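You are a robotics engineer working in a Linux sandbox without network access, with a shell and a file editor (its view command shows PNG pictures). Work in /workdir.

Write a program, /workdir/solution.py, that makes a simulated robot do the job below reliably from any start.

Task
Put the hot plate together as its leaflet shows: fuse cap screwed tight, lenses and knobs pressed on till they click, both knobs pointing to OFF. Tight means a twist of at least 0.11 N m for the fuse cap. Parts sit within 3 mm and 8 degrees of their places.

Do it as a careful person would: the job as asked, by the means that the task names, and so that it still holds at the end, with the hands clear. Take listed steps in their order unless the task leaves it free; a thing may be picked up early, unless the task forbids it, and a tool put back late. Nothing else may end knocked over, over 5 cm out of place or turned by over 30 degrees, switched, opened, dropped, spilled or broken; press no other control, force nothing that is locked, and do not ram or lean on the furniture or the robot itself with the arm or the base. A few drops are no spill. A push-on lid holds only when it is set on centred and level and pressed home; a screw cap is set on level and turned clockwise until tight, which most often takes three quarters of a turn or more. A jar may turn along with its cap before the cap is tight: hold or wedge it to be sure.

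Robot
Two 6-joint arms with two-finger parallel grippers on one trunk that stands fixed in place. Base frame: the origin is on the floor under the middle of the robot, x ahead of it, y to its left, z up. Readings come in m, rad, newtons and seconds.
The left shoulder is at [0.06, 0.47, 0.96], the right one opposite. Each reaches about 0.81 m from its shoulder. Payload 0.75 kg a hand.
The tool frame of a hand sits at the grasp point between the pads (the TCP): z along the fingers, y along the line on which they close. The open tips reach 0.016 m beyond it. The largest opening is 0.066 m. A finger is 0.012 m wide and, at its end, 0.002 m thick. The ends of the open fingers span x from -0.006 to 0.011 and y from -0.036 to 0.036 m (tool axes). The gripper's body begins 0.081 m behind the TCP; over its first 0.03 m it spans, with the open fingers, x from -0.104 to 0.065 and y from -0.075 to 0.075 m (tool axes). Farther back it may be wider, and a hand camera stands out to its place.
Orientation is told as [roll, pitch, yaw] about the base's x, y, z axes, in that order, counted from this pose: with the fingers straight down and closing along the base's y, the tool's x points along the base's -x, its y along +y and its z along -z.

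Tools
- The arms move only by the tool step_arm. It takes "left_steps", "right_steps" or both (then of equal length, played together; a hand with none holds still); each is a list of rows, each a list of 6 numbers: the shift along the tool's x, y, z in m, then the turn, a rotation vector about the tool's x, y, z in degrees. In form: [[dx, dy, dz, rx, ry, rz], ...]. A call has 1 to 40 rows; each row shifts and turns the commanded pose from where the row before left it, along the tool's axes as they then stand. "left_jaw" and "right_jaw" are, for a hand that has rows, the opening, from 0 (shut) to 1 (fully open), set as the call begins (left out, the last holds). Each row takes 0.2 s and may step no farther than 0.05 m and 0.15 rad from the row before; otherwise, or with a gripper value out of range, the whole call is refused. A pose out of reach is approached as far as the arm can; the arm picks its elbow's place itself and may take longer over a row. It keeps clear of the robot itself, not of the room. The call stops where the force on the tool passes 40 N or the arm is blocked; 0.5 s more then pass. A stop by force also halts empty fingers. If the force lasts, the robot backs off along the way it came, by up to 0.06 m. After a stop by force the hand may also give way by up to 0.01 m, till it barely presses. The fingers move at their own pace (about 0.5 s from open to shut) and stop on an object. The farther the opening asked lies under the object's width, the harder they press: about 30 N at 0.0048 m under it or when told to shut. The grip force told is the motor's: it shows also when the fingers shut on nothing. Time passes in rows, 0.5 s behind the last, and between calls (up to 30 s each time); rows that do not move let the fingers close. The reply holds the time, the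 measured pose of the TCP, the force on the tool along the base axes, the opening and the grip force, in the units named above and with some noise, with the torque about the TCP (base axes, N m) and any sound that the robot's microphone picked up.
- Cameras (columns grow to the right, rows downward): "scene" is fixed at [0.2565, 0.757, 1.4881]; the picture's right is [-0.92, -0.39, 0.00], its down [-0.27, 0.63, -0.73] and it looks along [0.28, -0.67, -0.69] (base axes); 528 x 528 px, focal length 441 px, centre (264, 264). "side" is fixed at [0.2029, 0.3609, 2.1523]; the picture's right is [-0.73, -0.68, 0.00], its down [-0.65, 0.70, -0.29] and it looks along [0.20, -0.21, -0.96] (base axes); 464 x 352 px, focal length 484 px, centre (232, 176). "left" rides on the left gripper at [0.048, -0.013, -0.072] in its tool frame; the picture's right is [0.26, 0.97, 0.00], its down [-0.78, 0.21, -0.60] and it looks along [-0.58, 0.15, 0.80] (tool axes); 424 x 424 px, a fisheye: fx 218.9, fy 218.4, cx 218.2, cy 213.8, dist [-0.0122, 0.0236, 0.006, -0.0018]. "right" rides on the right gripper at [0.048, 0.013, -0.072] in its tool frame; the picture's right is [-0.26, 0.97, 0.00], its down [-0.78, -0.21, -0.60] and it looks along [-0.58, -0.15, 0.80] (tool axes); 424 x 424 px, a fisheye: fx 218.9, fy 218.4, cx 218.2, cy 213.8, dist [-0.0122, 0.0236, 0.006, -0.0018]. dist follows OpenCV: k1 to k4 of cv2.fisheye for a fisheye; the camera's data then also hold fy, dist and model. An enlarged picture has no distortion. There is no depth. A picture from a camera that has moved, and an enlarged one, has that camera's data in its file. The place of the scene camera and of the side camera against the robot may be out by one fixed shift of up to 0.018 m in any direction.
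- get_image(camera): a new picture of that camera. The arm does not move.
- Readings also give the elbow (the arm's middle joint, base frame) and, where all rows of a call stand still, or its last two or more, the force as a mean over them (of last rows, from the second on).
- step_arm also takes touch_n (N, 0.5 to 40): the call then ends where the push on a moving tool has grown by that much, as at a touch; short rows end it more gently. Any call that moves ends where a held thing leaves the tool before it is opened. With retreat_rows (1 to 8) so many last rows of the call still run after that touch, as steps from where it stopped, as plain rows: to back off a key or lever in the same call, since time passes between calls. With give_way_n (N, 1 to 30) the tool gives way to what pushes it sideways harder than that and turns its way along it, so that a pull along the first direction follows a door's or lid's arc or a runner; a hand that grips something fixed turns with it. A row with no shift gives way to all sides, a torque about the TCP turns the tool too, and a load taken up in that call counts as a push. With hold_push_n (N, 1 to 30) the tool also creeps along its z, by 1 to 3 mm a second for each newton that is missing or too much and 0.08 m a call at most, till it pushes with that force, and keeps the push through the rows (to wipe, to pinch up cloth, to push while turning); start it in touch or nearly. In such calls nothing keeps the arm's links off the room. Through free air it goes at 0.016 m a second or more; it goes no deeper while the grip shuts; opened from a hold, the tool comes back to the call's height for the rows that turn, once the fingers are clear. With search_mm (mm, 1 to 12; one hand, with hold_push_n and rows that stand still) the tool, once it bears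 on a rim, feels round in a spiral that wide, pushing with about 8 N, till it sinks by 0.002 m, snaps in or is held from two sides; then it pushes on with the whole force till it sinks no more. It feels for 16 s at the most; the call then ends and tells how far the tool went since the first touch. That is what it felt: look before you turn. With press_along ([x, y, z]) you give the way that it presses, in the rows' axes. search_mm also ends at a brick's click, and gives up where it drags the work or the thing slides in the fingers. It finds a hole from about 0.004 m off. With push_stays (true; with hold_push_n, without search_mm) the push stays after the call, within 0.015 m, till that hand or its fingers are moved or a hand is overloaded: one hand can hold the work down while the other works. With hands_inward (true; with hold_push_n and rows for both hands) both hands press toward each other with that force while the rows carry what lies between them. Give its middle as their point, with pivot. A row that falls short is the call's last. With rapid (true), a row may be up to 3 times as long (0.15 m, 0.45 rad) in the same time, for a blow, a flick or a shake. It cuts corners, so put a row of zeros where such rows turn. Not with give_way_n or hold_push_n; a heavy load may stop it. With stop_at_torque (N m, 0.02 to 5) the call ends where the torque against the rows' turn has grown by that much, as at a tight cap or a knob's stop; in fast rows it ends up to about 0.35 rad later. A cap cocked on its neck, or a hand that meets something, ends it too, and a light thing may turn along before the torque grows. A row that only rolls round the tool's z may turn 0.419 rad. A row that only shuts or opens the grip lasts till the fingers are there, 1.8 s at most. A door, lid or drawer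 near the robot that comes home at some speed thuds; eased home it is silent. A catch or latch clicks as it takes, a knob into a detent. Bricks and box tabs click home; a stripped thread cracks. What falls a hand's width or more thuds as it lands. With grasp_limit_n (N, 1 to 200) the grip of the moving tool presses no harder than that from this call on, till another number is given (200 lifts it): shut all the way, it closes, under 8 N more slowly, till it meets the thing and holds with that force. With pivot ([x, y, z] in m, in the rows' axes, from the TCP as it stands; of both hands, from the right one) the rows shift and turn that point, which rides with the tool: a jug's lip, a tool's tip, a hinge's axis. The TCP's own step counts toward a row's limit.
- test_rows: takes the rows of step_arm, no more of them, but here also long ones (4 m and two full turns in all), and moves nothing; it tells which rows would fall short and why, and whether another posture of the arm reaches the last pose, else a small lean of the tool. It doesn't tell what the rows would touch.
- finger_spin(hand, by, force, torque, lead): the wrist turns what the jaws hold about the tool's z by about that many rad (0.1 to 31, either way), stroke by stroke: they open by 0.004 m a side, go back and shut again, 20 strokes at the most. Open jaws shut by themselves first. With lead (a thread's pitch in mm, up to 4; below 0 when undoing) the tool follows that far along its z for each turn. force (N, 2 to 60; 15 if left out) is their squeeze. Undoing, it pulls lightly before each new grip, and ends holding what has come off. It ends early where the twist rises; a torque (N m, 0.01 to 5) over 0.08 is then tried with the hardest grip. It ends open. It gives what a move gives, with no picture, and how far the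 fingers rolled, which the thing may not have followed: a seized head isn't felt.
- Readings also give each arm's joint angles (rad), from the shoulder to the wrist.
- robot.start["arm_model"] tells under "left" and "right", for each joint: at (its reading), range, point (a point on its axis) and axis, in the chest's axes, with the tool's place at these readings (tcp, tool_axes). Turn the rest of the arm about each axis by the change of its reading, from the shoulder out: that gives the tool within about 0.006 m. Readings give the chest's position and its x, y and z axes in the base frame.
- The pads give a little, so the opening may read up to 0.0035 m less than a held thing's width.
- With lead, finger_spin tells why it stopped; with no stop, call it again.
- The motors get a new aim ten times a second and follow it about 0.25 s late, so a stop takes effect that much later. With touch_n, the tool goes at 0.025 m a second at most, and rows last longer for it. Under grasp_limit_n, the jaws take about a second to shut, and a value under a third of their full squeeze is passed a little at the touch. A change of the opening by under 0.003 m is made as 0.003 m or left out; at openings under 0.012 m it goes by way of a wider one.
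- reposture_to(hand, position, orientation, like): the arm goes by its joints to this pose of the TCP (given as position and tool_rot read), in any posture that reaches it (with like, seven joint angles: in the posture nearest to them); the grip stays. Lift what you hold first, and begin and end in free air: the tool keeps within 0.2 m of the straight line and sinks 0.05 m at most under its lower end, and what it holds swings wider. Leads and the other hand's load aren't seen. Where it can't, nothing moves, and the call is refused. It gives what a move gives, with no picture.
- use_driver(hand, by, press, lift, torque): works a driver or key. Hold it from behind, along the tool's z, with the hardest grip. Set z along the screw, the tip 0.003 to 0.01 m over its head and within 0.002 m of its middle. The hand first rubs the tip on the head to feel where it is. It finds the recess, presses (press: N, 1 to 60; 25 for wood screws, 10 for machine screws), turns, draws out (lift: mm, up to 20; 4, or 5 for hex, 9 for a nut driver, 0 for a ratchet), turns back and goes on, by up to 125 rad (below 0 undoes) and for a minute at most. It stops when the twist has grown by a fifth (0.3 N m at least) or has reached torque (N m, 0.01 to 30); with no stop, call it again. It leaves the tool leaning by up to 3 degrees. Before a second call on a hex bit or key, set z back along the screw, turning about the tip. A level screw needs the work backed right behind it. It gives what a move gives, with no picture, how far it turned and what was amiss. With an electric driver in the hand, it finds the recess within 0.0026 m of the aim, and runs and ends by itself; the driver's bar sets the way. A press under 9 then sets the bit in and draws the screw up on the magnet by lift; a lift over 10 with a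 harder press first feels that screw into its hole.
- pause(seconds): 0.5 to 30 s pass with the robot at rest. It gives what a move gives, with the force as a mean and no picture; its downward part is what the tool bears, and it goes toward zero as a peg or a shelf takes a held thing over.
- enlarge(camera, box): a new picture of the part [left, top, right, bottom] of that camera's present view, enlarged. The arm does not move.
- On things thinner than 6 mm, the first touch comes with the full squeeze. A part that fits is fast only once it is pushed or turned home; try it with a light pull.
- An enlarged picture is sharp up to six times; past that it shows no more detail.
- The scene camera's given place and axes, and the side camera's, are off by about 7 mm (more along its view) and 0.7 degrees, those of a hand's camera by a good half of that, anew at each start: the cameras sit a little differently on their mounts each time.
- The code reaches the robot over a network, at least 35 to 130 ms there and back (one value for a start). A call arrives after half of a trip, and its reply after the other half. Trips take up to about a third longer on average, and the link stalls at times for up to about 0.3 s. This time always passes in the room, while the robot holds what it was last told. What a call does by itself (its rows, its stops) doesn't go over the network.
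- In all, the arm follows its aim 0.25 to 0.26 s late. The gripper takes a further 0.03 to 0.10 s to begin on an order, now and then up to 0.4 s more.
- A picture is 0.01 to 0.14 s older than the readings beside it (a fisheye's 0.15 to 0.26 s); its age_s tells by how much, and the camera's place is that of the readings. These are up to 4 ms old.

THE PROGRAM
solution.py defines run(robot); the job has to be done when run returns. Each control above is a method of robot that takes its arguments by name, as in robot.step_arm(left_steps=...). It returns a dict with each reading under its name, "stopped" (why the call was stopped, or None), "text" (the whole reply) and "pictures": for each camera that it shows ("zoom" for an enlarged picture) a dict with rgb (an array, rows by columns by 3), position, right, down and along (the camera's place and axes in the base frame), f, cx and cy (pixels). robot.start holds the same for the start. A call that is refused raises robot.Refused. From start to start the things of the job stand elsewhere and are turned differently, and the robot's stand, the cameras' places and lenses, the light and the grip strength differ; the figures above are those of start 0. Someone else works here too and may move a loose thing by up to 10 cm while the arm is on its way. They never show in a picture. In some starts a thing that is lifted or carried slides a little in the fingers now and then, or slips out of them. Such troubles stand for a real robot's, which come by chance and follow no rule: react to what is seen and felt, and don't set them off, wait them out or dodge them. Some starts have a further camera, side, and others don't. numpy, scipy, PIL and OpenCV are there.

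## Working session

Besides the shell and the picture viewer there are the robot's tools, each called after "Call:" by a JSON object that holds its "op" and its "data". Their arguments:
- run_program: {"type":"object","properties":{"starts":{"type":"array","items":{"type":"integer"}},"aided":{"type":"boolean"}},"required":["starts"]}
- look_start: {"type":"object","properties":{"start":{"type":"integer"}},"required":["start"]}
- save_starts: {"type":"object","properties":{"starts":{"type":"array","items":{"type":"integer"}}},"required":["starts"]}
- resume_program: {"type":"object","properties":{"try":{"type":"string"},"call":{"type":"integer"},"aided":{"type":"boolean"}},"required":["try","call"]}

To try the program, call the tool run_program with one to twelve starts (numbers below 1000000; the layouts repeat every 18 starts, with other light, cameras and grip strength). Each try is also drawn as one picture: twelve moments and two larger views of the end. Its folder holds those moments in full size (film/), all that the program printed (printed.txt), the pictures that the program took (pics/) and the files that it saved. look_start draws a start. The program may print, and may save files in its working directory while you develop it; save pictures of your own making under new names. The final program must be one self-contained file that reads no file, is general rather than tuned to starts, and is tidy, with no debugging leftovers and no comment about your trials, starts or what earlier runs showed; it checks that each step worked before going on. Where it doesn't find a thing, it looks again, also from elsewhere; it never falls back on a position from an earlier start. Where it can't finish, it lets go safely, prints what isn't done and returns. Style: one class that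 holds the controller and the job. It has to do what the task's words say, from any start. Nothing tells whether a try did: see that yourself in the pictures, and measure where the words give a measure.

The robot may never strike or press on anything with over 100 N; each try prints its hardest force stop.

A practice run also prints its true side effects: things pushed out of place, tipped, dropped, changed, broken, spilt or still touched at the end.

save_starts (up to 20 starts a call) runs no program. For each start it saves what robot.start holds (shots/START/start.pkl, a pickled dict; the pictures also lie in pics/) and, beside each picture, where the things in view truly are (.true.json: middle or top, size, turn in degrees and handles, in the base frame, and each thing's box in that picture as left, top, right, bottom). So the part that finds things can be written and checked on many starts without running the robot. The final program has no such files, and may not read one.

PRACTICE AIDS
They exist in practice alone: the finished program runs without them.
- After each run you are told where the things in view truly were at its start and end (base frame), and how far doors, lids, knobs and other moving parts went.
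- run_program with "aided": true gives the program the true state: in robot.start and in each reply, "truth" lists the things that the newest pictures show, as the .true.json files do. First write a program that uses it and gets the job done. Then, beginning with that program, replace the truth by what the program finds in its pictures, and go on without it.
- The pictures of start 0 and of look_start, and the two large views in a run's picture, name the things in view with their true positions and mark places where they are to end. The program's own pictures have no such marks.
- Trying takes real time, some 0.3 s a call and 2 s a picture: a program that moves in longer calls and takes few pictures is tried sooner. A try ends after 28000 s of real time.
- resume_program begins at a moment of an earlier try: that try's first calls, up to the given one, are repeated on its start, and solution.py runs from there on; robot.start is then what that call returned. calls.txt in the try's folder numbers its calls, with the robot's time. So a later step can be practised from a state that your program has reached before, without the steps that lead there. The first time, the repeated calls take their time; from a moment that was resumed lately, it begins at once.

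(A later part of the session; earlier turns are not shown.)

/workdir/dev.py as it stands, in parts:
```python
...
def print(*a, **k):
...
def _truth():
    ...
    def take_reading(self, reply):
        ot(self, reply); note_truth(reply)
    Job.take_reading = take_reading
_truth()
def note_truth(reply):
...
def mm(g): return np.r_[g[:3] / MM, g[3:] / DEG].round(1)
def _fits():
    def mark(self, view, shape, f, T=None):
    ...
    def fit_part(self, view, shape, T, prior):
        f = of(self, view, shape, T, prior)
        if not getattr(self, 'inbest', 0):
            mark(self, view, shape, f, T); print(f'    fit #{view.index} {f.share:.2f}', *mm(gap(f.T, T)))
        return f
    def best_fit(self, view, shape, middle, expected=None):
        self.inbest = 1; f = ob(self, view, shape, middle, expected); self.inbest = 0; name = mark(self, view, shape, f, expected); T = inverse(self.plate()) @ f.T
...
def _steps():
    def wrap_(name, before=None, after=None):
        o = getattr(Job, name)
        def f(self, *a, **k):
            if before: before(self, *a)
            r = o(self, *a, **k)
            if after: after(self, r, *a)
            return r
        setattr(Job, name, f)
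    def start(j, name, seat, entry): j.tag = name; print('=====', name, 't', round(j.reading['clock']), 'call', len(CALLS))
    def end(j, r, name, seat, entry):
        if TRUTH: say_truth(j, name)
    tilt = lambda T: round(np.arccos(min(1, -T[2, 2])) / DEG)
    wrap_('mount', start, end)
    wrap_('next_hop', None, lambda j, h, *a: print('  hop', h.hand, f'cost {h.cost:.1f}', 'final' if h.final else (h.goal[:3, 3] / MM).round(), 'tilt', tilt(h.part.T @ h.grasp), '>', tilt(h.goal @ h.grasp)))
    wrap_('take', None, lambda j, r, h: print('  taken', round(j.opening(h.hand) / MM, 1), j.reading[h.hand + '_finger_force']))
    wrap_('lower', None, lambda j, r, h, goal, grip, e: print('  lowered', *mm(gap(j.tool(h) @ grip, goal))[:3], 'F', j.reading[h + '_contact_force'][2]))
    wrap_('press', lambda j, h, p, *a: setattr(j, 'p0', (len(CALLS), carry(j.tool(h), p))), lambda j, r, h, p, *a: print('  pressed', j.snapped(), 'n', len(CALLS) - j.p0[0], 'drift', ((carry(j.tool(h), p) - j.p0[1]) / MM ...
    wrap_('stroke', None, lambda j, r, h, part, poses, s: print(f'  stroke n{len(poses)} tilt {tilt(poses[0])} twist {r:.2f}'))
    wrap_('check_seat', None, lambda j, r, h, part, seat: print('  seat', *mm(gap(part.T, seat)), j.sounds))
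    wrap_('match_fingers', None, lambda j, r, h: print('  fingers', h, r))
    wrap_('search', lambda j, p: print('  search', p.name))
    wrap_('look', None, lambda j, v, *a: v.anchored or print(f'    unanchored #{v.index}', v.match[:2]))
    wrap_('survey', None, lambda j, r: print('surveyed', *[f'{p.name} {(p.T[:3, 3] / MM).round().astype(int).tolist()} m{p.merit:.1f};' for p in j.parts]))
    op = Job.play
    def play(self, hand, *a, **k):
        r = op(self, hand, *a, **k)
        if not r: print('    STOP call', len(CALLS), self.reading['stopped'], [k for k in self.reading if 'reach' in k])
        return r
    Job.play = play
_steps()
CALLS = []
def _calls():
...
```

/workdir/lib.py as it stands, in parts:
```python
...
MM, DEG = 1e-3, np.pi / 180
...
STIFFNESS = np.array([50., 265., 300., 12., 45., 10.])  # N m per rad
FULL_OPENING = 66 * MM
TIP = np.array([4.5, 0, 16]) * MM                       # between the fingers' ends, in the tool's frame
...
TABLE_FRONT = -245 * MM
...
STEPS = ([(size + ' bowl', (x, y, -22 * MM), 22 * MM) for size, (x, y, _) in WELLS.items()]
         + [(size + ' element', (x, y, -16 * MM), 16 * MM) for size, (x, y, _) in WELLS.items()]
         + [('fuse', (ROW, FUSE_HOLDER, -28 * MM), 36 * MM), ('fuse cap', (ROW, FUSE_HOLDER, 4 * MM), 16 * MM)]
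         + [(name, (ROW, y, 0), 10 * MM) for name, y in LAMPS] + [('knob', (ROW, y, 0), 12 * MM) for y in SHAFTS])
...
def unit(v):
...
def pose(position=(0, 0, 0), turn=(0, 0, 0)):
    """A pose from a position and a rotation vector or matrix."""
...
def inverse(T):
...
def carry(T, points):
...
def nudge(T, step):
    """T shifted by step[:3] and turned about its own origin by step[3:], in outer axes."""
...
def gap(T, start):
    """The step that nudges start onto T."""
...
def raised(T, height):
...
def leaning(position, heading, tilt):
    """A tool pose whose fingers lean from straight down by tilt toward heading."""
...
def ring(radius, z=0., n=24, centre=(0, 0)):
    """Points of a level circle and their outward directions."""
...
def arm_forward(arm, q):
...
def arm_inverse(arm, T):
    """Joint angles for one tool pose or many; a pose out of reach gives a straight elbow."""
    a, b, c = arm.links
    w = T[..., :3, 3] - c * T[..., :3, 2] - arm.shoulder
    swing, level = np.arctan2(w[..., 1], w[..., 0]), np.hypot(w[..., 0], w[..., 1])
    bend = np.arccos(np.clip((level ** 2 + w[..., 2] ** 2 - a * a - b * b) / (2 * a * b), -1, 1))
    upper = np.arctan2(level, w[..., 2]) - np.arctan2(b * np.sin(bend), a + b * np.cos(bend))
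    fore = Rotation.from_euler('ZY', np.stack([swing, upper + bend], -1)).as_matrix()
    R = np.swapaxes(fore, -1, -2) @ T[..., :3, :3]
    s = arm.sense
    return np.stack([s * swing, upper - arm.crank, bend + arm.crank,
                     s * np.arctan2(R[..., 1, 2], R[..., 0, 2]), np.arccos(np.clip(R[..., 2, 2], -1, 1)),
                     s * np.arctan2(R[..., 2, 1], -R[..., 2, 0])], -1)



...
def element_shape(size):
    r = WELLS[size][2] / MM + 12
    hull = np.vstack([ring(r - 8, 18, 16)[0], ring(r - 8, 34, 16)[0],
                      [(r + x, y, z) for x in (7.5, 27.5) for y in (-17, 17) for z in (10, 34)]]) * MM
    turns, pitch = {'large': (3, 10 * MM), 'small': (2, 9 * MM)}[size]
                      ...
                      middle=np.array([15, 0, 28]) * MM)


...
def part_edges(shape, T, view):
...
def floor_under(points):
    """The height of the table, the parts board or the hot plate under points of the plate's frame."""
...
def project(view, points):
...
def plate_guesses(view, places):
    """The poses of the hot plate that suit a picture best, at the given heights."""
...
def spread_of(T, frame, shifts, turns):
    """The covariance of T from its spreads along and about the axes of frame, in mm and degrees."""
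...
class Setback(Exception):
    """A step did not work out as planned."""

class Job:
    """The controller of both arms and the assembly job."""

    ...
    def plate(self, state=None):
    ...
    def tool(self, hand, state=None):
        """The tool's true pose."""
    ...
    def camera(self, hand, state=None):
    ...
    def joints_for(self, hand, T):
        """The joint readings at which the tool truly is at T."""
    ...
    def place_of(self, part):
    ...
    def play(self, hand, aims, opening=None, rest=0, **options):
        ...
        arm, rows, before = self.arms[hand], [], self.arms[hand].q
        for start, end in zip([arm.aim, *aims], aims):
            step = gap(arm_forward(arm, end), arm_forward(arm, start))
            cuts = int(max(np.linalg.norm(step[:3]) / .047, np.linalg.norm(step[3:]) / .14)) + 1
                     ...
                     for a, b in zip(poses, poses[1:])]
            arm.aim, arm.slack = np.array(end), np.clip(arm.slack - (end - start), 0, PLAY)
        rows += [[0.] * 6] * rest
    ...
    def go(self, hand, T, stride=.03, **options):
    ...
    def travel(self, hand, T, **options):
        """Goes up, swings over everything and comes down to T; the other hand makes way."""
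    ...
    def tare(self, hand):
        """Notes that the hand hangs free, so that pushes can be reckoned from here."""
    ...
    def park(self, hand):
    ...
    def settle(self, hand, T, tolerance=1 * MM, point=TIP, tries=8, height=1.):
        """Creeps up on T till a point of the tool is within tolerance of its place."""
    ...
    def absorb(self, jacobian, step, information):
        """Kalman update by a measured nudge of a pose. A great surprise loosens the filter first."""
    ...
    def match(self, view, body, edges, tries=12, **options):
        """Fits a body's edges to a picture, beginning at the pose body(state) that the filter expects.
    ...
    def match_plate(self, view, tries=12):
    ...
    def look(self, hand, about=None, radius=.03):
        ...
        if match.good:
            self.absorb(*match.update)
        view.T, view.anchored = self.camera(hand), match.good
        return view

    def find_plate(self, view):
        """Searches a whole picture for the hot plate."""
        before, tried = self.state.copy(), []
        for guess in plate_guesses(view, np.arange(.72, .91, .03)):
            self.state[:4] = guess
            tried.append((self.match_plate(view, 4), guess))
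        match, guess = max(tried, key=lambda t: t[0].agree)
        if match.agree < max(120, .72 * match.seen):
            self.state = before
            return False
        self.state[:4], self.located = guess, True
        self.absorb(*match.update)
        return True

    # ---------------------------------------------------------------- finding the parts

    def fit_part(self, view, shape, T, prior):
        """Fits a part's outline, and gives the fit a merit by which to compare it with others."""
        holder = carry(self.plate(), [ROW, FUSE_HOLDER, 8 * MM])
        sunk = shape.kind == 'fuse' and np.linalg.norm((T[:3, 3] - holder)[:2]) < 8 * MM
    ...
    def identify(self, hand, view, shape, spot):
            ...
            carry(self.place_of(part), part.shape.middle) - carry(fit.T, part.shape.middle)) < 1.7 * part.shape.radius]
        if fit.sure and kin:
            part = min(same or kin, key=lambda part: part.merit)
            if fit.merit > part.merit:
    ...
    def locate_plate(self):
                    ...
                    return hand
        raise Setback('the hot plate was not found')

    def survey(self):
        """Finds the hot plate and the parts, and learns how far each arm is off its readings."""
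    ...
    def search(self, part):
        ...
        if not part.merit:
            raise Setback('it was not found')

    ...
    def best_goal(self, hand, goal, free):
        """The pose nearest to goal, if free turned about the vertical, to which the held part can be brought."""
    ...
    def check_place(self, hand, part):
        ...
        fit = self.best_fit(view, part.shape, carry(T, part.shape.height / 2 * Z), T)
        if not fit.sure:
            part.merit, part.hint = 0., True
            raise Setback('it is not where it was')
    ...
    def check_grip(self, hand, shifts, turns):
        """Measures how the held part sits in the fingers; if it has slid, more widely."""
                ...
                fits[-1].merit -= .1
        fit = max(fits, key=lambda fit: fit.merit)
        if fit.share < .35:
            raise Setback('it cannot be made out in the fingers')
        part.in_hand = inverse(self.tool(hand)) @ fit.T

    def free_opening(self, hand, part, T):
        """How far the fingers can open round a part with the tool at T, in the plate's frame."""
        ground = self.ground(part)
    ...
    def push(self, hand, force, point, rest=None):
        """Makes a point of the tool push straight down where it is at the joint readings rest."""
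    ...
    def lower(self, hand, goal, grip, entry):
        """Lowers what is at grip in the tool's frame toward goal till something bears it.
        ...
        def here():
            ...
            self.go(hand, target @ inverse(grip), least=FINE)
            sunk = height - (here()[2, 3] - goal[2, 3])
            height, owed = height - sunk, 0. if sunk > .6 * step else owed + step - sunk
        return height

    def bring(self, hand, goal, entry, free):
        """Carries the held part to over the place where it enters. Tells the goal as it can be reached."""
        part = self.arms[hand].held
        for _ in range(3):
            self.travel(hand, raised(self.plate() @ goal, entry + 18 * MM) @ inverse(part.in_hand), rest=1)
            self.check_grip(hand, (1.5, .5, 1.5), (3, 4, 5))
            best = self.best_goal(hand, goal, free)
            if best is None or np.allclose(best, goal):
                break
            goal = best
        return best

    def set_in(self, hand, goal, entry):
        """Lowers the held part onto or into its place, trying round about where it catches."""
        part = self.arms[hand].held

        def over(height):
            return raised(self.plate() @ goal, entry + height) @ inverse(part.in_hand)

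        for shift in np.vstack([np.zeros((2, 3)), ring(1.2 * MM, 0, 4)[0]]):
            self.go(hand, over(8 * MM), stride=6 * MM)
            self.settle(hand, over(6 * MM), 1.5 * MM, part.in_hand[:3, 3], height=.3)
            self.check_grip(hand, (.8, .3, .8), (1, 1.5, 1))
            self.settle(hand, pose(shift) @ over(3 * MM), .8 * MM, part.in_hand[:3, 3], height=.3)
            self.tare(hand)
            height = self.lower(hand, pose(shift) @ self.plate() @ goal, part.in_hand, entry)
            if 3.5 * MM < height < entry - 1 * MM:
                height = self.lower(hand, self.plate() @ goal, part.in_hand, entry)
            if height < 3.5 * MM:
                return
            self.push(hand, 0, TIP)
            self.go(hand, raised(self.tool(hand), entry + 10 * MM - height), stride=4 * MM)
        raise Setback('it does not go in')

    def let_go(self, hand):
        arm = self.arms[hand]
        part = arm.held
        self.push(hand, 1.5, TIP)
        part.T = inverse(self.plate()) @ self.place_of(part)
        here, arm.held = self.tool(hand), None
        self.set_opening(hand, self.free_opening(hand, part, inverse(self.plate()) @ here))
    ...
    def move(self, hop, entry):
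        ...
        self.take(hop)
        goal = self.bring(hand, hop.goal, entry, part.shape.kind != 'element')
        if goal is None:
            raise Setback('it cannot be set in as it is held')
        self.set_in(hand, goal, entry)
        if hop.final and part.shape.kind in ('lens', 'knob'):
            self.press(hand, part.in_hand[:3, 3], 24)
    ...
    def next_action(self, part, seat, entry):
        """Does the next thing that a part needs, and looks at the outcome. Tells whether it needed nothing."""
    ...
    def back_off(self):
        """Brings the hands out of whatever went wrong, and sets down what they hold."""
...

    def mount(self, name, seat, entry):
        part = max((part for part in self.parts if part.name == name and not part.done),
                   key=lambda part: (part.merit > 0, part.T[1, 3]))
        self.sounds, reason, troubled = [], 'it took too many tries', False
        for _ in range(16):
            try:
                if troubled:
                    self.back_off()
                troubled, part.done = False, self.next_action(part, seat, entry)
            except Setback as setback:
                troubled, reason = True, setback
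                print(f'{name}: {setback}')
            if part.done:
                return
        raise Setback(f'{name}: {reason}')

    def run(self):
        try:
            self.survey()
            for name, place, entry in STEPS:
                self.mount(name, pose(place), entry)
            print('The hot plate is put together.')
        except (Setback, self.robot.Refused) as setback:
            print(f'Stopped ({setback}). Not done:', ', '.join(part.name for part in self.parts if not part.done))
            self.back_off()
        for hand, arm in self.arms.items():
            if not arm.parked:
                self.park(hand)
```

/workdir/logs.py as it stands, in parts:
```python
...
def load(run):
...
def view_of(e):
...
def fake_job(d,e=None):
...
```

```bash
cd /workdir && python3 - <<'E'
from logs import *
d=load('020_start20'); j=fake_job(d); C=d['calls']
for k,e in enumerate(d['log'][:70]):
    if k<40 or 'dist' not in e['raw']: continue
    v=view_of(e); h=e['hand']; a=j.arms[h]
    c=[i for i,c in enumerate(C) if c['reply']['clock']==e['clock']][0]; r=C[c]['reply']
    turn = Rotation.from_euler('xyz', r[h + '_tool_rot']).as_matrix() * [-1, 1, -1]; T=pose(r[h+'_position'],turn); F=arm_forward(a,e['q'][h])
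    g=gap(v.read, F@a.camera); g2=gap(T,F); g3=gap(F,arm_forward(a,C[c-1][h][1]))
    print(k,h[0],'cam-q',(g[:3]*1e3).round(1),(g[3:]*1e3).round(1),' tool-q',(g2[:3]*1e3).round(1),(g2[3:]*1e3).round(1),' move',(g3[:3]*1e3).round(0), r['chest position'])
E
```

```text
40 l cam-q [ 0.1 -0.  -0.4] [-0.5 -0.4 -0.5]  tool-q [ 0. -0.  0.] [-0.5 -0.2 -0. ]  move [ 157. -267. -188.] [-0.0, 0.0001, 0.9599]
41 l cam-q [ 0.   0.  -0.5] [-0.3  0.1 -1.1]  tool-q [ 0.1 -0.  -0.1] [0.5 0.1 0.2]  move [  4.   0. -29.] [-0.0, 0.0001, 0.9599]
42 l cam-q [ 0.9  0.4 -0.6] [-0.5 -0.7 -0.1]  tool-q [ 0.   0.  -0.1] [-0.3 -0.5  0.1]  move [  57. -174.   63.] [-0.0, 0.0001, 0.9599]
43 l cam-q [ 0.7  0.6 -0.7] [-0.6  0.7 -0.7]  tool-q [ 0. -0.  0.] [-0.4  0.2  0.3]  move [-1. -1.  0.] [-0.0, 0.0001, 0.9599]
44 l cam-q [ 0.8  0.4 -0.5] [ 0.3  0.6 -0.5]  tool-q [-0.  0.  0.] [-0.3 -0.2 -0.2]  move [-0.  0.  0.] [-0.0, 0.0001, 0.9599]
45 r cam-q [ 0.  -0.4  0.3] [-1.   0.2 -0.6]  tool-q [-0.1 -0.  -0. ] [ 0.4 -0.7 -0.9]  move [ 170.   52. -182.] [-0.0, 0.0001, 0.9599]
46 r cam-q [ 0.1 -0.1  0. ] [-1.2 -0.3  0.8]  tool-q [-0.  0.  0.] [ 0.4 -0.3  0.1]  move [  2.  -0. -28.] [-0.0, 0.0001, 0.9599]
47 r cam-q [ 0.1 -0.3 -0. ] [-1.4  0.3  0.8]  tool-q [ 0.  -0.  -0.1] [ 0.1 -0.4  0.1]  move [ 3.  0. 12.] [-0.0, 0.0001, 0.9599]
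48 r cam-q [ 0.4 -0.1 -0. ] [-0.8 -1.   0.6]  tool-q [-0.  0. -0.] [-0.8 -0.2 -0.9]  move [ 15.  24. -25.] [-0.0, 0.0001, 0.9599]
49 r cam-q [ 0.1 -0.2 -0.1] [-0.6  0.3  0.1]  tool-q [-0.   0.1 -0.1] [-0.4 -0.9 -1.3]  move [  8.   0. -28.] [-0.0, 0.0001, 0.9599]
50 r cam-q [-0.  -0.2 -0.1] [-1.2 -0.   0.5]  tool-q [ 0.   0.1 -0. ] [ 0.  -0.2  0.1]  move [ 94. 183.  55.] [-0.0, 0.0001, 0.9599]
51 r cam-q [-0.2 -0.6 -0.8] [-1.3  1.1  0.8]  tool-q [-0.1  0.1  0. ] [-0.2  0.  -0.9]  move [ -2.   1. -17.] [-0.0, 0.0001, 0.9599]
52 r cam-q [ 0.1 -0.1 -0.1] [-0.6 -0.3 -0.1]  tool-q [0.1 0.  0. ] [-0.6 -0.1 -0.8]  move [0. 0. 1.] [-0.0, 0.0001, 0.9599]
53 l cam-q [ 0.6  0.3 -0.6] [-0.5  0.1 -0.8]  tool-q [-0.1  0.  -0. ] [-0.  -0.   0.7]  move [ 304. -182. -188.] [-0.0, 0.0001, 0.9599]
54 l cam-q [ 0.4  0.6 -0.5] [-1.   0.9 -0.6]  tool-q [-0.1 -0.   0. ] [-1.4 -0.   0.1]  move [  4.  -2. -22.] [-0.0, 0.0001, 0.9599]
55 l cam-q [ 0.6  0.5 -0.5] [-0.6  0.7 -1.2]  tool-q [-0.   0.1  0. ] [-0.5  0.2 -0.6]  move [-1. -0. 18.] [-0.0, 0.0001, 0.9599]
56 l cam-q [ 0.5  0.5 -0.5] [-0.1  0.2 -1.2]  tool-q [-0. -0. -0.] [ 0.  -0.1  0.5]  move [ -1.   6. -48.] [-0.0, 0.0001, 0.9599]
57 l cam-q [ 0.4  0.4 -0.5] [-0.5  0.4 -0.9]  tool-q [-0.1  0.1  0. ] [-1.3 -0.3 -1.6]  move [ -3.   1. -44.] [-0.0, 0.0001, 0.9599]
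58 l cam-q [ 0.5  0.4 -0.6] [-0.7  0.6 -0.9]  tool-q [ 0.1  0.1 -0. ] [-0.7  0.1 -0.3]  move [ -11. -233.   63.] [-0.0, 0.0001, 0.9599]
59 l cam-q [ 0.3  0.1 -0.4] [-0.2 -0.4 -1.3]  tool-q [0. 0. 0.] [0.  0.2 0.1]  move [-0. -2.  1.] [-0.0, 0.0001, 0.9599]
60 l cam-q [ 0.3  0.3 -0.5] [-0.4  0.9 -1.1]  tool-q [ 0. -0. -0.] [-0.5 -0.1  0.5]  move [ 0. -0.  1.] [-0.0, 0.0001, 0.9599]
61 r cam-q [ 0.3 -0.1 -0. ] [-1.8 -0.7  0.1]  tool-q [-0.2  0.1  0. ] [-0.2 -0.5 -1. ]  move [ 307.  108. -190.] [-0.0, 0.0001, 0.9599]
62 r cam-q [ 0.1 -0.3 -0.1] [-0.9  0.1 -0.1]  tool-q [-0.   0.1  0. ] [-0.2 -0.4 -0.3]  move [  0.   1. -23.] [-0.0, 0.0001, 0.9599]
63 r cam-q [ 0.3 -0.  -0.1] [-1.7  0.  -0.1]  tool-q [0. 0. 0.] [ 0.2  0.2 -1.1]  move [-14. 214.  66.] [-0.0, 0.0001, 0.9599]
64 r cam-q [ 0.2 -0.3  0.4] [-1.8 -0.8 -0.5]  tool-q [-0. -0. -0.] [ 1.6 -0.2  0.6]  move [-1.  2.  1.] [-0.0, 0.0001, 0.9599]
65 r cam-q [ 0.5 -0.2  0.2] [-1.4 -1.2 -0.4]  tool-q [ 0.2  0.1 -0.1] [ 0.3 -0.  -0.7]  move [-0. -1. -2.] [-0.0, 0.0001, 0.9599]
66 r cam-q [ 0.3 -0.5  0.9] [-1.1 -2.4  0.2]  tool-q [-0.1 -0.1 -0.1] [ 0.5 -1.2 -0.3]  move [ 2. -5. 13.] [-0.0, 0.0001, 0.9599]
67 r cam-q [ 0.2  0.3 -0.3] [-1.1 -0.9 -0.5]  tool-q [ 0.   0.  -0.1] [ 0.1 -0.5 -0.1]  move [ 3. -6. 12.] [-0.0, 0.0001, 0.9599]
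68 r cam-q [0.4 0.2 0.3] [-1.5 -1.1 -0.4]  tool-q [0. 0. 0.] [ 0.1  0.4 -0.5]  move [-1. -2. -6.] [-0.0, 0.0001, 0.9599]
69 r cam-q [ 0.2  0.  -0.1] [-0.9 -0.5  0.5]  tool-q [-0.1 -0.1  0. ] [-0.1 -0.5 -0.1]  move [-2. -3. 17.] [-0.0, 0.0001, 0.9599]
```

```bash
cd /workdir && grep -A1 -B1 "unanch.*#\(4[2-4]\|5[0-2]\|5[89]\|6[0-9]\) " runs/020_start20/out.txt | grep unanch | tr '\n' ' '; python3 - <<'E'
from logs import *
d=load('020_start20'); j=fake_job(d); C=d['calls']
for k,e in enumerate(d['log'][:70]):
    if k<58: continue
    t=e['truth']; t=t['things'] if isinstance(t,dict) else t
    P=[x for x in d['start']['truth']['things' ] if x['name']=='hot plate'][0]['centre'] if isinstance(d['start']['truth'],dict) else [x for x in d['start']['truth'] if x['name']=='hot plate'][0]['centre']
    o=np.array([P[0]-.0012,P[1],.812])
    for x in t or []:
        if 'element' in x['name'] and ('small' in x['name'])==(k>60): print(k,'true',((np.array(x['centre'])-o)*1e3).round(1),x['yaw']+90,x['tilt'],x['foot_top_z'], x['size'])
    for f in e.get('fits',[]):
        T=inverse(f['plate'])@f['T']; 
        if np.allclose(project(view_of(e),part_edges(j.shapes[f['name']],f['T'],view_of(e))[0]).shape,e['marks'][0][0].shape) and np.allclose(project(view_of(e),part_edges(j.shapes[f['name']],f['T'],view_of(e))[0]),e['marks'][0][0],atol=.5):
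            print('   est',(carry(T,[.0167,0,.018])*1e3).round(1),(gap(T,np.eye(4))[3:]/DEG).round(1))
E
```

```text
    unanchored #58 (19, 28)     unanchored #59 (16, 23)     unanchored #61 (4, 6)     unanchored #62 (0, 0)     unanchored #69 (8, 63)     unanchored #70 (29, 157) 58 true [26.2 92.  40. ] 1.0 1 [0.833, 0.871] [0.129, 0.176, 0.032]
   est [25.  92.6 40. ] [0.3 1.3 2.3]
59 true [29.2 94.  22. ] -1.0 0 [0.817, 0.85] [0.129, 0.176, 0.032]
   est [28.2 95.  21.9] [-0.1  0.1 -0.3]
60 true [29.2 97.   2. ] 0.0 0 [0.798, 0.83] [0.129, 0.176, 0.032]
   est [28.4 97.3  2.7] [-0.   0.   0.7]
61 true [  47.2 -315.   -42. ] 0.0 0 [0.754, 0.786] [0.106, 0.152, 0.032]
   est [  47.  -314.6  -42.1] [-0.1  0.  -0.1]
62 true [  47.2 -315.   -42. ] 0.0 0 [0.754, 0.786] [0.106, 0.152, 0.032]
   est [  46.9 -314.5  -42. ] [-0.1 -0.  -0.1]
63 true [  27.2 -105.    39. ] 2.0 16 [0.81, 0.892] [0.106, 0.152, 0.032]
   est [  26.4 -105.2   39.7] [-8.5 13.3  0.6]
64 true [  30.2 -103.    27. ] 1.0 7 [0.812, 0.865] [0.106, 0.152, 0.032]
   est [  29.8 -103.4   27.1] [ 3.1 -5.9  0.7]
   est [  29.8 -103.4   27.1] [ 3.1 -5.9  0.7]
65 true [  30.2 -105.    28. ] -2.0 6 [0.815, 0.865] [0.106, 0.152, 0.032]
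   est [  29.7 -104.7   28.6] [ 0.6 -6.  -2.3]
   est [  29.7 -104.7   28.6] [ 0.6 -6.  -2.3]
66 true [  29.2 -105.    25. ] -3.0 6 [0.811, 0.862] [0.106, 0.152, 0.032]
   est [  28.8 -105.3   25.4] [ 3.6 -4.8 -3.7]
67 true [  30.2 -107.    25. ] -8.0 5 [0.813, 0.861] [0.106, 0.152, 0.032]
   est [  28.9 -104.3   26.5] [ 4.1 -4.1  0.6]
68 true [  31.2 -108.    24. ] -11.0 7 [0.809, 0.864] [0.106, 0.152, 0.032]
   est [  30.3 -103.9   25.7] [ 2.6 -6.3  1.9]
69 true [ -86.8 -197.    22. ] -42.0 15 [0.8, 0.868] [0.106, 0.152, 0.032]
   est [-126.3 -139.8  -41.9] [-0.1  0.  -2.2]
```

```bash
cd /workdir && cat > t17.py <<'E'
from logs import *
d=load('020_start20'); C=d['calls']
for k,(c0,c1),h,px,sock in ((59,(123,131),'left',.0953,(.1073,.096)),(64,(146,158),'right',.0833,(.0953,-.104)),(65,(164,174),'right',.0833,(.0953,-.104))):
    e=d['log'][k]; j=fake_job(d,e); j.state=e.get('after',e['state'])
    for f in e['fits']:
        m=project(view_of(e),part_edges(j.shapes[f['name']],f['T'],view_of(e))[0])
        if m.shape==e['marks'][0][0].shape and np.allclose(m,e['marks'][0][0],atol=.5): G=inverse(f['tool'])@f['T']
    print('pic',k,'at call',[i for i,c in enumerate(C) if c['reply']['clock']==e['clock']])
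    for c in range(c0,c1):
        j.arms[h].q=C[c][h][1]; T=inverse(j.plate())@j.tool(h)@G
        print(c,'pin',((carry(T,[px,0,.002])-[*sock,0])*1e3).round(1),'origin',((T[:3,3]-[.012,sock[1],-.016])*1e3).round(1),'rot',(gap(T,np.eye(4))[3:]/DEG).round(1),C[c]['reply'][h+'_contact_force'][2])
E
python3 t17.py
```

```text
pic 59 at call [114]
123 pin [ 0.2 -1.2 -5.9] origin [ 0.2 -1.1  7.7] rot [-0.1 -0.2 -0.1] 3.2
124 pin [ -0.8  -0.4 -12.3] origin [-0.8 -0.3  2. ] rot [ 0.2  0.1 -0.1] 0.2
125 pin [  0.   -1.8 -13.3] origin [ 0.  -1.5  0.4] rot [-0.3 -0.2 -0.2] 2.7
126 pin [ -0.5  -0.5 -13.8] origin [-0.5 -1.1  0.2] rot [-0.1  0.   0.4] 2.1
127 pin [ -0.1  -0.6 -13.5] origin [-0.1 -1.3  0.2] rot [-0.1 -0.2  0.4] 2.2
128 pin [ -1.9  -0.9 -14.2] origin [-1.9 -1.6 -0. ] rot [0.  0.1 0.4] 2.1
129 pin [ -2.4  -0.4 -14.3] origin [-2.4 -0.9  0.1] rot [0.2 0.2 0.3] -4.0
130 pin [ -1.1   2.9 -11. ] origin [-1.1  1.8  4.1] rot [0.4 0.7 0.6] -5.9
pic 64 at call [146]
146 pin [ 2.4  2.  18.1] origin [ 3.   1.4 23.5] rot [ 3.1 -5.9  0.7] -8.7
147 pin [-0.5  0.3 11.9] origin [-0.4 -0.1 25.3] rot [ 0.2 -0.4  0.3] -0.7
148 pin [ 0.9 -0.6  4.8] origin [ 0.9 -0.8 18.6] rot [-0.2 -0.1  0.1] -0.5
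149 pin [ 0.7 -0.   5.3] origin [ 0.7 -0.1 19. ] rot [-0.2 -0.2  0.1] -6.4
150 pin [-0.6  3.   3.3] origin [-0.6  2.9 17.5] rot [0.6 0.2 0.1] 0.7
151 pin [ 1.  -1.   1.2] origin [ 1.  -0.8 15. ] rot [-0.3 -0.1 -0.2] 2.6
152 pin [ 1.  -0.1 -0.1] origin [ 1.   0.2 13.5] rot [ 0.1 -0.3 -0.2] 2.9
153 pin [-0.3  0.  -3.4] origin [-0.3 -0.4 10.4] rot [-0.1 -0.2  0.2] 1.0
154 pin [-1.5 -0.3 -8.2] origin [-1.5 -0.6  6.2] rot [-0.3  0.3  0.2] 4.4
155 pin [-0.7  1.  -7.7] origin [-0.7  1.8  6.5] rot [ 0.5  0.1 -0.5] 6.0
156 pin [ 0.1  3.2 -7.2] origin [0.1 3.  6.2] rot [ 0.3 -0.4  0.1] 6.3
157 pin [ 0.1  3.6 -7.5] origin [0.1 2.9 6.1] rot [-0.1 -0.3  0.5] 7.2
pic 65 at call [164]
164 pin [ 2.2 -3.2 19.6] origin [ 3.   0.1 24.9] rot [ 0.6 -6.  -2.3] 0.5
165 pin [ 0.5 -0.4 10.6] origin [ 0.6 -0.5 23.9] rot [ 0.2 -0.5  0. ] -1.1
166 pin [-0.   0.6  5.2] origin [-0.   0.7 19.4] rot [ 0.2  0.1 -0. ] -0.7
167 pin [0.3 0.7 3.9] origin [ 0.3  0.3 17.9] rot [0.  0.  0.3] 2.3
168 pin [ 1.3 -0.3  2.2] origin [ 1.4  0.1 15.9] rot [ 0.2 -0.3 -0.3] 2.5
169 pin [0.8 0.7 0.2] origin [ 0.9  0.7 13.9] rot [ 0.3 -0.2  0. ] 3.4
170 pin [-0.   0.9 -3. ] origin [-0.   1.  10.9] rot [ 0.  -0.  -0.1] 3.4
171 pin [-1.4  1.2 -7.4] origin [-1.4  1.4  7.3] rot [ 0.4  0.5 -0.1] 0.8
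172 pin [-0.9  2.1 -8. ] origin [-0.9  2.   6.1] rot [0.3 0.1 0.1] 8.4
173 pin [-0.5  2.2 -7.6] origin [-0.5  2.   6.1] rot [-0.1 -0.2  0.1] 9.5
```

```bash
cd /workdir && mkdir -p tmp/src_ctx5 && cp src/* tmp/src_ctx5/ && python3 - <<'E'
import re
def sub(f,a,b,n=1):
    s=open(f).read(); assert s.count(a)>=1,(f,a); open(f,'w').write(s.replace(a,b) if n==0 else s.replace(a,b,n))
# elbow guard
sub('src/00_head.py',"FULL_OPENING = 66 * MM","LEAST_BEND = .25                                        # a straighter elbow cannot be steered\nFULL_OPENING = 66 * MM")
sub('src/10_geom.py','''a pose out of reach gives a straight elbow."""''','''one out of reach is approached as far as can be."""''')
sub('src/10_geom.py',"/ (2 * a * b), -1, 1))","/ (2 * a * b), -1, np.cos(LEAST_BEND)))")
sub('src/30_robot.py',"""        for start, end in zip([arm.aim, *aims], aims):
""","""        aims = [np.r_[aim[:2], max(aim[2], arm.crank + LEAST_BEND / 2), aim[3:]] for aim in aims]
        for start, end in zip([arm.aim, *aims], aims):
""")
sub('src/30_robot.py',"arm.aim, arm.slack = np.array(end), np.clip","arm.aim, arm.slack = end, np.clip")
sub('src/30_robot.py','''class Job:''','''class Failure(Exception):
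    """The job cannot be finished."""


class Job:''')
# plate re-finding
sub('src/30_robot.py',"""            self.absorb(*match.update)
        view.T, view.anchored = self.camera(hand), match.good
""","""            self.absorb(*match.update)
        elif match.seen > 150 and match.share < .35:
            self.find_plate(view)
        view.T, view.anchored = self.camera(hand), match.good
""")
s=open('src/30_robot.py').read(); i=s.index('    def find_plate')
open('src/30_robot.py','w').write(s[:i]+'''    def find_plate(self, view):
        """Searches a whole picture for the hot plate, which is not known yet or has been shifted."""
        state, cov, before, tried = self.state.copy(), self.cov.copy(), self.plate(), []
        for k in (0, 1, 3):
            self.cov[k] = self.cov[:, k] = self.first_cov[k]
        for guess in plate_guesses(view, [state[2]] if self.located else np.arange(.72, .91, .03)):
            self.state[:4] = guess
            tried.append((self.match_plate(view, 4), guess))
        match, self.state[:4] = max(tried, key=lambda t: t[0].agree)
        if match.agree < max(120, .72 * match.seen):
            self.state, self.cov = state, cov
            return False
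        self.absorb(*match.update)
        for part in self.parts:
            if self.located and floor_under(part.T[:3, 3]) < 0:
                part.T = inverse(self.plate()) @ before @ part.T
        self.located = True
        return True
''')
# element hull, false sightings, failures
sub('src/15_shapes.py',"for y in (-17, 17) for z in (10, 34)]]) * MM","for y in (-17, 17) for z in (19, 34)],\n                      [(r + 18, y, 2) for y in (-11, 11)]]) * MM")
sub('src/35_find.py',"        if fit.sure and kin:\n","        on_table = carry(inverse(self.plate()) @ fit.T, self.shapes[name].middle)[0] > TABLE_FRONT + .5 * self.shapes[name].radius\n        if fit.sure and kin and on_table:\n")
sub('src/35_find.py',"raise Setback('the hot plate was not found')","raise Failure('the hot plate was not found')")
sub('src/35_find.py',"raise Setback('it was not found')","raise Failure(f'the {part.name} was not found')")
sub('src/50_handle.py',"""        if not fit.sure:
            part.merit""","""        stayed = np.linalg.norm(gap(fit.T, T)[:3]) < 5 * MM and fit.T[:3, 2] @ T[:3, 2] > .995
        if not (fit.sure or stayed and fit.share > .38 and (fit.colour is None or fit.colour > .3)):
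            part.merit""")
sub('src/50_handle.py',"""        fit = max(fits, key=lambda fit: fit.merit)
        if fit.share < .35:
            raise Setback('it cannot be made out""","""        fit = max(fits, key=lambda fit: fit.merit)
        if part.shape.kind == 'element':
            turned = [fit.T @ pose(turn=yaw * DEG * Z) for yaw in (-10, -5, 0, 5, 10)]
            fit = max([fit] + [self.fit_part(view, part.shape, T, spread_of(T, pads, .7, (1, 1, 2))) for T in turned],
                      key=lambda fit: fit.merit)
        if fit.share < .35:
            raise Setback('it cannot be made out""")
sub('src/50_handle.py',"""            sunk = height - (here()[2, 3] - goal[2, 3])
""","""            if np.linalg.norm((here() - goal)[:2, 3]) > 12 * MM:
                raise Setback('the hand is pushed aside')
            sunk = height - (here()[2, 3] - goal[2, 3])
""")
s=open('src/50_handle.py').read(); i=s.index('    def bring'); k=s.index('    def let_go')
open('src/50_handle.py','w').write(s[:i]+'''    def bring(self, hand, goal, entry, free):
        """Carries the held part to over the place where it enters. Tells the goal as it can be reached."""
        part = self.arms[hand].held
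        height = entry + (30 * MM if part.shape.large else 18 * MM)
        for _ in range(4):
            self.travel(hand, raised(self.plate() @ goal, height) @ inverse(part.in_hand), rest=1)
            self.check_grip(hand, (1.5, .5, 1.5), (3, 4, 5))
            goal = self.best_goal(hand, goal, free)
            if goal is None:
                raise Setback('it cannot be set in as it is held')
            if np.linalg.norm(gap(self.plate() @ goal, self.place_of(part))[3:]) < 7 * DEG:
                break
        return goal

    def set_in(self, hand, goal, entry):
        """Lowers the held part onto or into its place, trying round about where it catches."""
        part = self.arms[hand].held
        plugged = part.shape.kind == 'element' and entry > 0

        def over(height):
            return raised(self.plate() @ goal, entry + height) @ inverse(part.in_hand)

        # Pins that land short of their holes are swung into them as the element gives in the fingers.
        short = -.8 * MM * plugged * unit(np.cross(self.tool(hand)[:3, 1], Z))
        for shift in np.vstack([np.zeros((2, 3)), ring(1.2 * MM, 0, 4)[0]]) + short:
            self.go(hand, over(10 * MM), stride=6 * MM)
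            self.settle(hand, over(6 * MM), 1.5 * MM, part.in_hand[:3, 3], height=.3)
            self.check_grip(hand, (.8, .3, .8), (1, 1.5, 1))
            self.settle(hand, pose(shift) @ over(3 * MM), .8 * MM, part.in_hand[:3, 3], height=.3)
            self.tare(hand)
            height = self.lower(hand, pose(shift) @ self.plate() @ goal, part.in_hand, entry)
            if plugged:
                return self.work_in(hand, self.plate() @ goal, short)
            if 3.5 * MM < height < entry - 1 * MM:
                height = self.lower(hand, self.plate() @ goal, part.in_hand, entry)
            if height < 3.5 * MM:
                return
            self.push(hand, 0, TIP)
            self.go(hand, raised(self.tool(hand), entry + 10 * MM - height), stride=4 * MM)
        raise Setback('it does not go in')

    def work_in(self, hand, goal, back):
        """Draws an element back and swings it, bearing on it lightly, till its pins drop into their holes."""
        part = self.arms[hand].held
        for pull, swing in zip(np.linspace(2, 7, 10), (0, 1.5, -1.5, 3, -3, 1.5, -1.5, 4, -4, 0)):
            height = self.place_of(part)[2, 3] - goal[2, 3]
            if height < 3 * MM:
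                break
            T = nudge(goal, np.r_[pull * back + height * Z, swing * DEG * Z])
            self.push(hand, 5, TIP, self.joints_for(hand, T @ inverse(part.in_hand)))

'''+s[k:])
sub('src/50_handle.py',"""        goal = self.bring(hand, hop.goal, entry, part.shape.kind != 'element')
        if goal is None:
            raise Setback('it cannot be set in as it is held')
        self.set_in(hand, goal, entry)
""","""        self.set_in(hand, self.bring(hand, hop.goal, entry, part.shape.kind != 'element'), entry)
""")
s=open('src/60_job.py').read(); i=s.index('    def mount')
open('src/60_job.py','w').write(s[:i]+'''    def mount(self, name, seat, entry):
        part = max((part for part in self.parts if part.name == name and not part.done),
                   key=lambda part: (part.merit > 0, part.T[1, 3]))
        self.sounds, reason, troubled = [], 'it took too many tries', False
        for _ in range(16):
            try:
                if troubled:
                    self.back_off()
                troubled, part.done = False, self.next_action(part, seat, entry)
            except Setback as setback:
                troubled, reason = True, setback
                print(f'{name}: {setback}')
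            if part.done:
                return
        raise Failure(f'{name}: {reason}')

    def withdraw(self):
        """Sets down what the hands hold and takes them clear of the work."""
        for hand, arm in self.arms.items():
            for action in (self.back_off, lambda: self.park(hand)):
                try:
                    if not arm.parked:
                        action()
                except (Setback, self.robot.Refused) as setback:
                    print(f'{hand} hand: {setback}')

    def run(self):
        try:
            self.survey()
            for name, place, entry in STEPS:
                self.mount(name, pose(place), entry)
            print('The hot plate is put together.')
        except (Setback, Failure, self.robot.Refused) as reason:
            print(f'Stopped ({reason}). Not done:', ', '.join(part.name for part in self.parts if not part.done))
        self.withdraw()
''')
sub('dev.py',"    wrap_('match_fingers'","    wrap_('work_in', lambda j, *a: setattr(j, 'p0', len(CALLS)), lambda j, r, h, goal, back: print('  worked in', len(CALLS) - j.p0, *mm(gap(j.place_of(j.arms[h].held), goal))))\n    wrap_('find_plate', None, lambda j, r, v: print('  find_plate', v.index, r))\n    wrap_('match_fingers'")
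sub('dev.py',"        ot(self, reply)\n        CALLS.append","        ot(self, reply)\n        if len(CALLS) > LIMIT[0] or time.process_time() > LIMIT[1]: raise RuntimeError('dev limit')\n        CALLS.append")
sub('dev.py',"CALLS = []","CALLS = []; LIMIT = [1100, 900]")
sub('dev.py',"mark(self, view, shape, f, T); print(f'    fit #{view.index} {f.share:.2f}', *mm(gap(f.T, T)))","mark(self, view, shape, f, T)\n            if getattr(self, 'fitverbose', 0): print(f'    fit #{view.index} {f.share:.2f}', *mm(gap(f.T, T)))\n            self.lastfits = getattr(self, 'lastfits', [])[-20:] + [(view.index, f)]")
sub('dev.py',"    wrap_('take',","""    def bestshare(j): k = j.lastfits[-1][0]; return f'#{k} s{max((f for i, f in j.lastfits if i == k), key=lambda f: f.merit).share:.2f}'
    def grip_after(j, r, h, *a):
        part = j.arms[h].held; g = gap(inverse(j.plate()) @ j.place_of(part), inverse(j.plate()) @ j.p1); print('  grip', bestshare(j), *mm(g))
    wrap_('check_grip', lambda j, h, *a: setattr(j, 'p1', j.place_of(j.arms[h].held)), grip_after)
    wrap_('take',""")
sub('dev.py',"print('  taken', round","print('  taken', bestshare(j), round")
sub('dev.py',"print('  seat', *mm","print('  seat', bestshare(j), *mm")
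sub('dev.py',"    wrap_('look', None, lambda j, v, *a: v.anchored or print(f'    unanchored #{v.index}', v.match[:2]))","    wrap_('look', None, lambda j, v, *a: v.anchored or v.match[1] < 45 or print(f'    unanchored #{v.index}', v.match[:2]))")
E
python3 - <<'E'
import sys; sys.path.insert(0,'/workdir')
import os; os.chdir('/workdir'); os.system('./build.sh full.py')
from lib import *
T=leaning([0,0,0],30*DEG,25*DEG); print(unit(np.cross(T[:3,1],Z)), T[:3,2])
E
```

```text
[ 0.8660254  0.5       -0.       ] [ 0.36599815  0.21130913 -0.90630779]
```

Call:
{"op": "run_program", "data": {"starts": [27,20], "aided": true}}

```text
start 27: the program ran to its end; ended at 734 s after 545 calls; force stops 0; side effects: none; picture: runs/022_start27/film.png
truly, at the start (base frame, m): large chrome bowl middle [0.38, 0.37, 0.768], turned -90.0 degrees; large heating element middle [0.558, 0.37, 0.77], turned -90.0 degrees; small chrome bowl middle [0.379, -0.282, 0.768], turned 120.0 degrees; small heating element middle [0.558, -0.26, 0.77], turned -90.0 degrees; cartridge fuse middle [0.327, 0.075, 0.776], turned -90.0 degrees; control knob middle [0.304, 0.155, 0.763], turned -80.0 degrees; control knob middle [0.307, -0.126, 0.763], turned 87.0 degrees; red lamp lens middle [0.3, 0.099, 0.76], turned -77.0 degrees; red lamp lens middle [0.351, 0.15, 0.76], turned 171.0 degrees; green lamp lens middle [0.327, -0.07, 0.76], turned -90.0 degrees; fuse cap middle [0.343, 0.019, 0.764], turned 32.0 degrees; hot plate middle [0.512, 0.055, 0.788], turned -90.0 degrees; hot plate parts board middle [0.475, 0.055, 0.755], turned -90.0 degrees; hot plate leaflet middle [0.777, 0.237, 0.873], turned -88.0 degrees
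truly, at the end (base frame, m): large chrome bowl middle [0.522, 0.151, 0.806], turned -121.0 degrees; large heating element middle [0.54, 0.151, 0.814], turned -91.0 degrees; small chrome bowl middle [0.522, -0.049, 0.806], turned 80.0 degrees; small heating element middle [0.539, -0.048, 0.814], turned -91.0 degrees; control knob middle [0.411, 0.152, 0.823], turned -88.0 degrees; control knob middle [0.41, -0.048, 0.823], turned -91.0 degrees; red lamp lens middle [0.41, -0.112, 0.82], turned -78.0 degrees; red lamp lens middle [0.411, 0.216, 0.82], turned 131.0 degrees; green lamp lens middle [0.41, 0.02, 0.82], turned -81.0 degrees; fuse cap middle [0.411, 0.078, 0.825], turned -14.0 degrees; bamboo tray middle [0.45, -0.52, 0.755], turned -90.0 degrees; folded teal t-shirt middle [0.485, 0.585, 0.771], turned -89.0 degrees; folded teal t-shirt middle [0.495, 0.589, 0.75], turned -91.0 degrees; palm brush middle [0.655, -0.47, 0.771], turned -90.0 degrees; scouring salt tub middle [0.655, -0.4, 0.773], turned -90.0 degrees; pan wax tin middle [0.655, -0.545, 0.758], turned -90.0 degrees

start 20: the program ran to its end; ended at 1869 s after 1090 calls; force stops 0; side effects: none; picture: runs/022_start20/film.png
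truly, at the start (base frame, m): large chrome bowl middle [0.48, 0.27, 0.768], turned -90.0 degrees; large heating element middle [0.658, 0.27, 0.77], turned -90.0 degrees; small chrome bowl middle [0.48, -0.36, 0.768], turned -90.0 degrees; small heating element middle [0.658, -0.36, 0.77], turned -90.0 degrees; cartridge fuse middle [0.427, -0.025, 0.776], turned -90.0 degrees; control knob middle [0.429, 0.15, 0.763], turned -65.0 degrees; control knob middle [0.602, -0.452, 0.763], turned 18.0 degrees; red lamp lens middle [0.417, 0.019, 0.76], turned 162.0 degrees; red lamp lens middle [0.438, -0.142, 0.76], turned 179.0 degrees; green lamp lens middle [0.385, -0.029, 0.748], turned -139.0 degrees; fuse cap middle [0.42, 0.099, 0.764], turned 4.0 degrees; hot plate middle [0.612, -0.045, 0.788], turned -90.0 degrees; hot plate parts board middle [0.575, -0.045, 0.755], turned -90.0 degrees
truly, at the end (base frame, m): large chrome bowl middle [0.572, 0.022, 0.806], turned -159.0 degrees; large heating element middle [0.588, 0.023, 0.814], turned -81.0 degrees; small chrome bowl middle [0.603, -0.175, 0.806], turned -110.0 degrees; small heating element middle [0.62, -0.172, 0.814], turned -81.0 degrees; control knob middle [0.423, 0.145, 0.763], turned -65.0 degrees; control knob middle [0.599, -0.457, 0.763], turned 19.0 degrees; red lamp lens middle [0.45, 0.066, 0.82], turned 110.0 degrees; red lamp lens middle [0.433, -0.147, 0.76], turned 179.0 degrees; green lamp lens middle [0.382, -0.029, 0.748], turned -137.0 degrees; fuse cap middle [0.472, -0.07, 0.824], turned -100.0 degrees; folded teal t-shirt middle [0.585, 0.485, 0.771], turned -89.0 degrees; folded teal t-shirt middle [0.595, 0.489, 0.75], turned -91.0 degrees; bamboo tray middle [0.55, -0.62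, 0.755], turned -90.0 degrees
```

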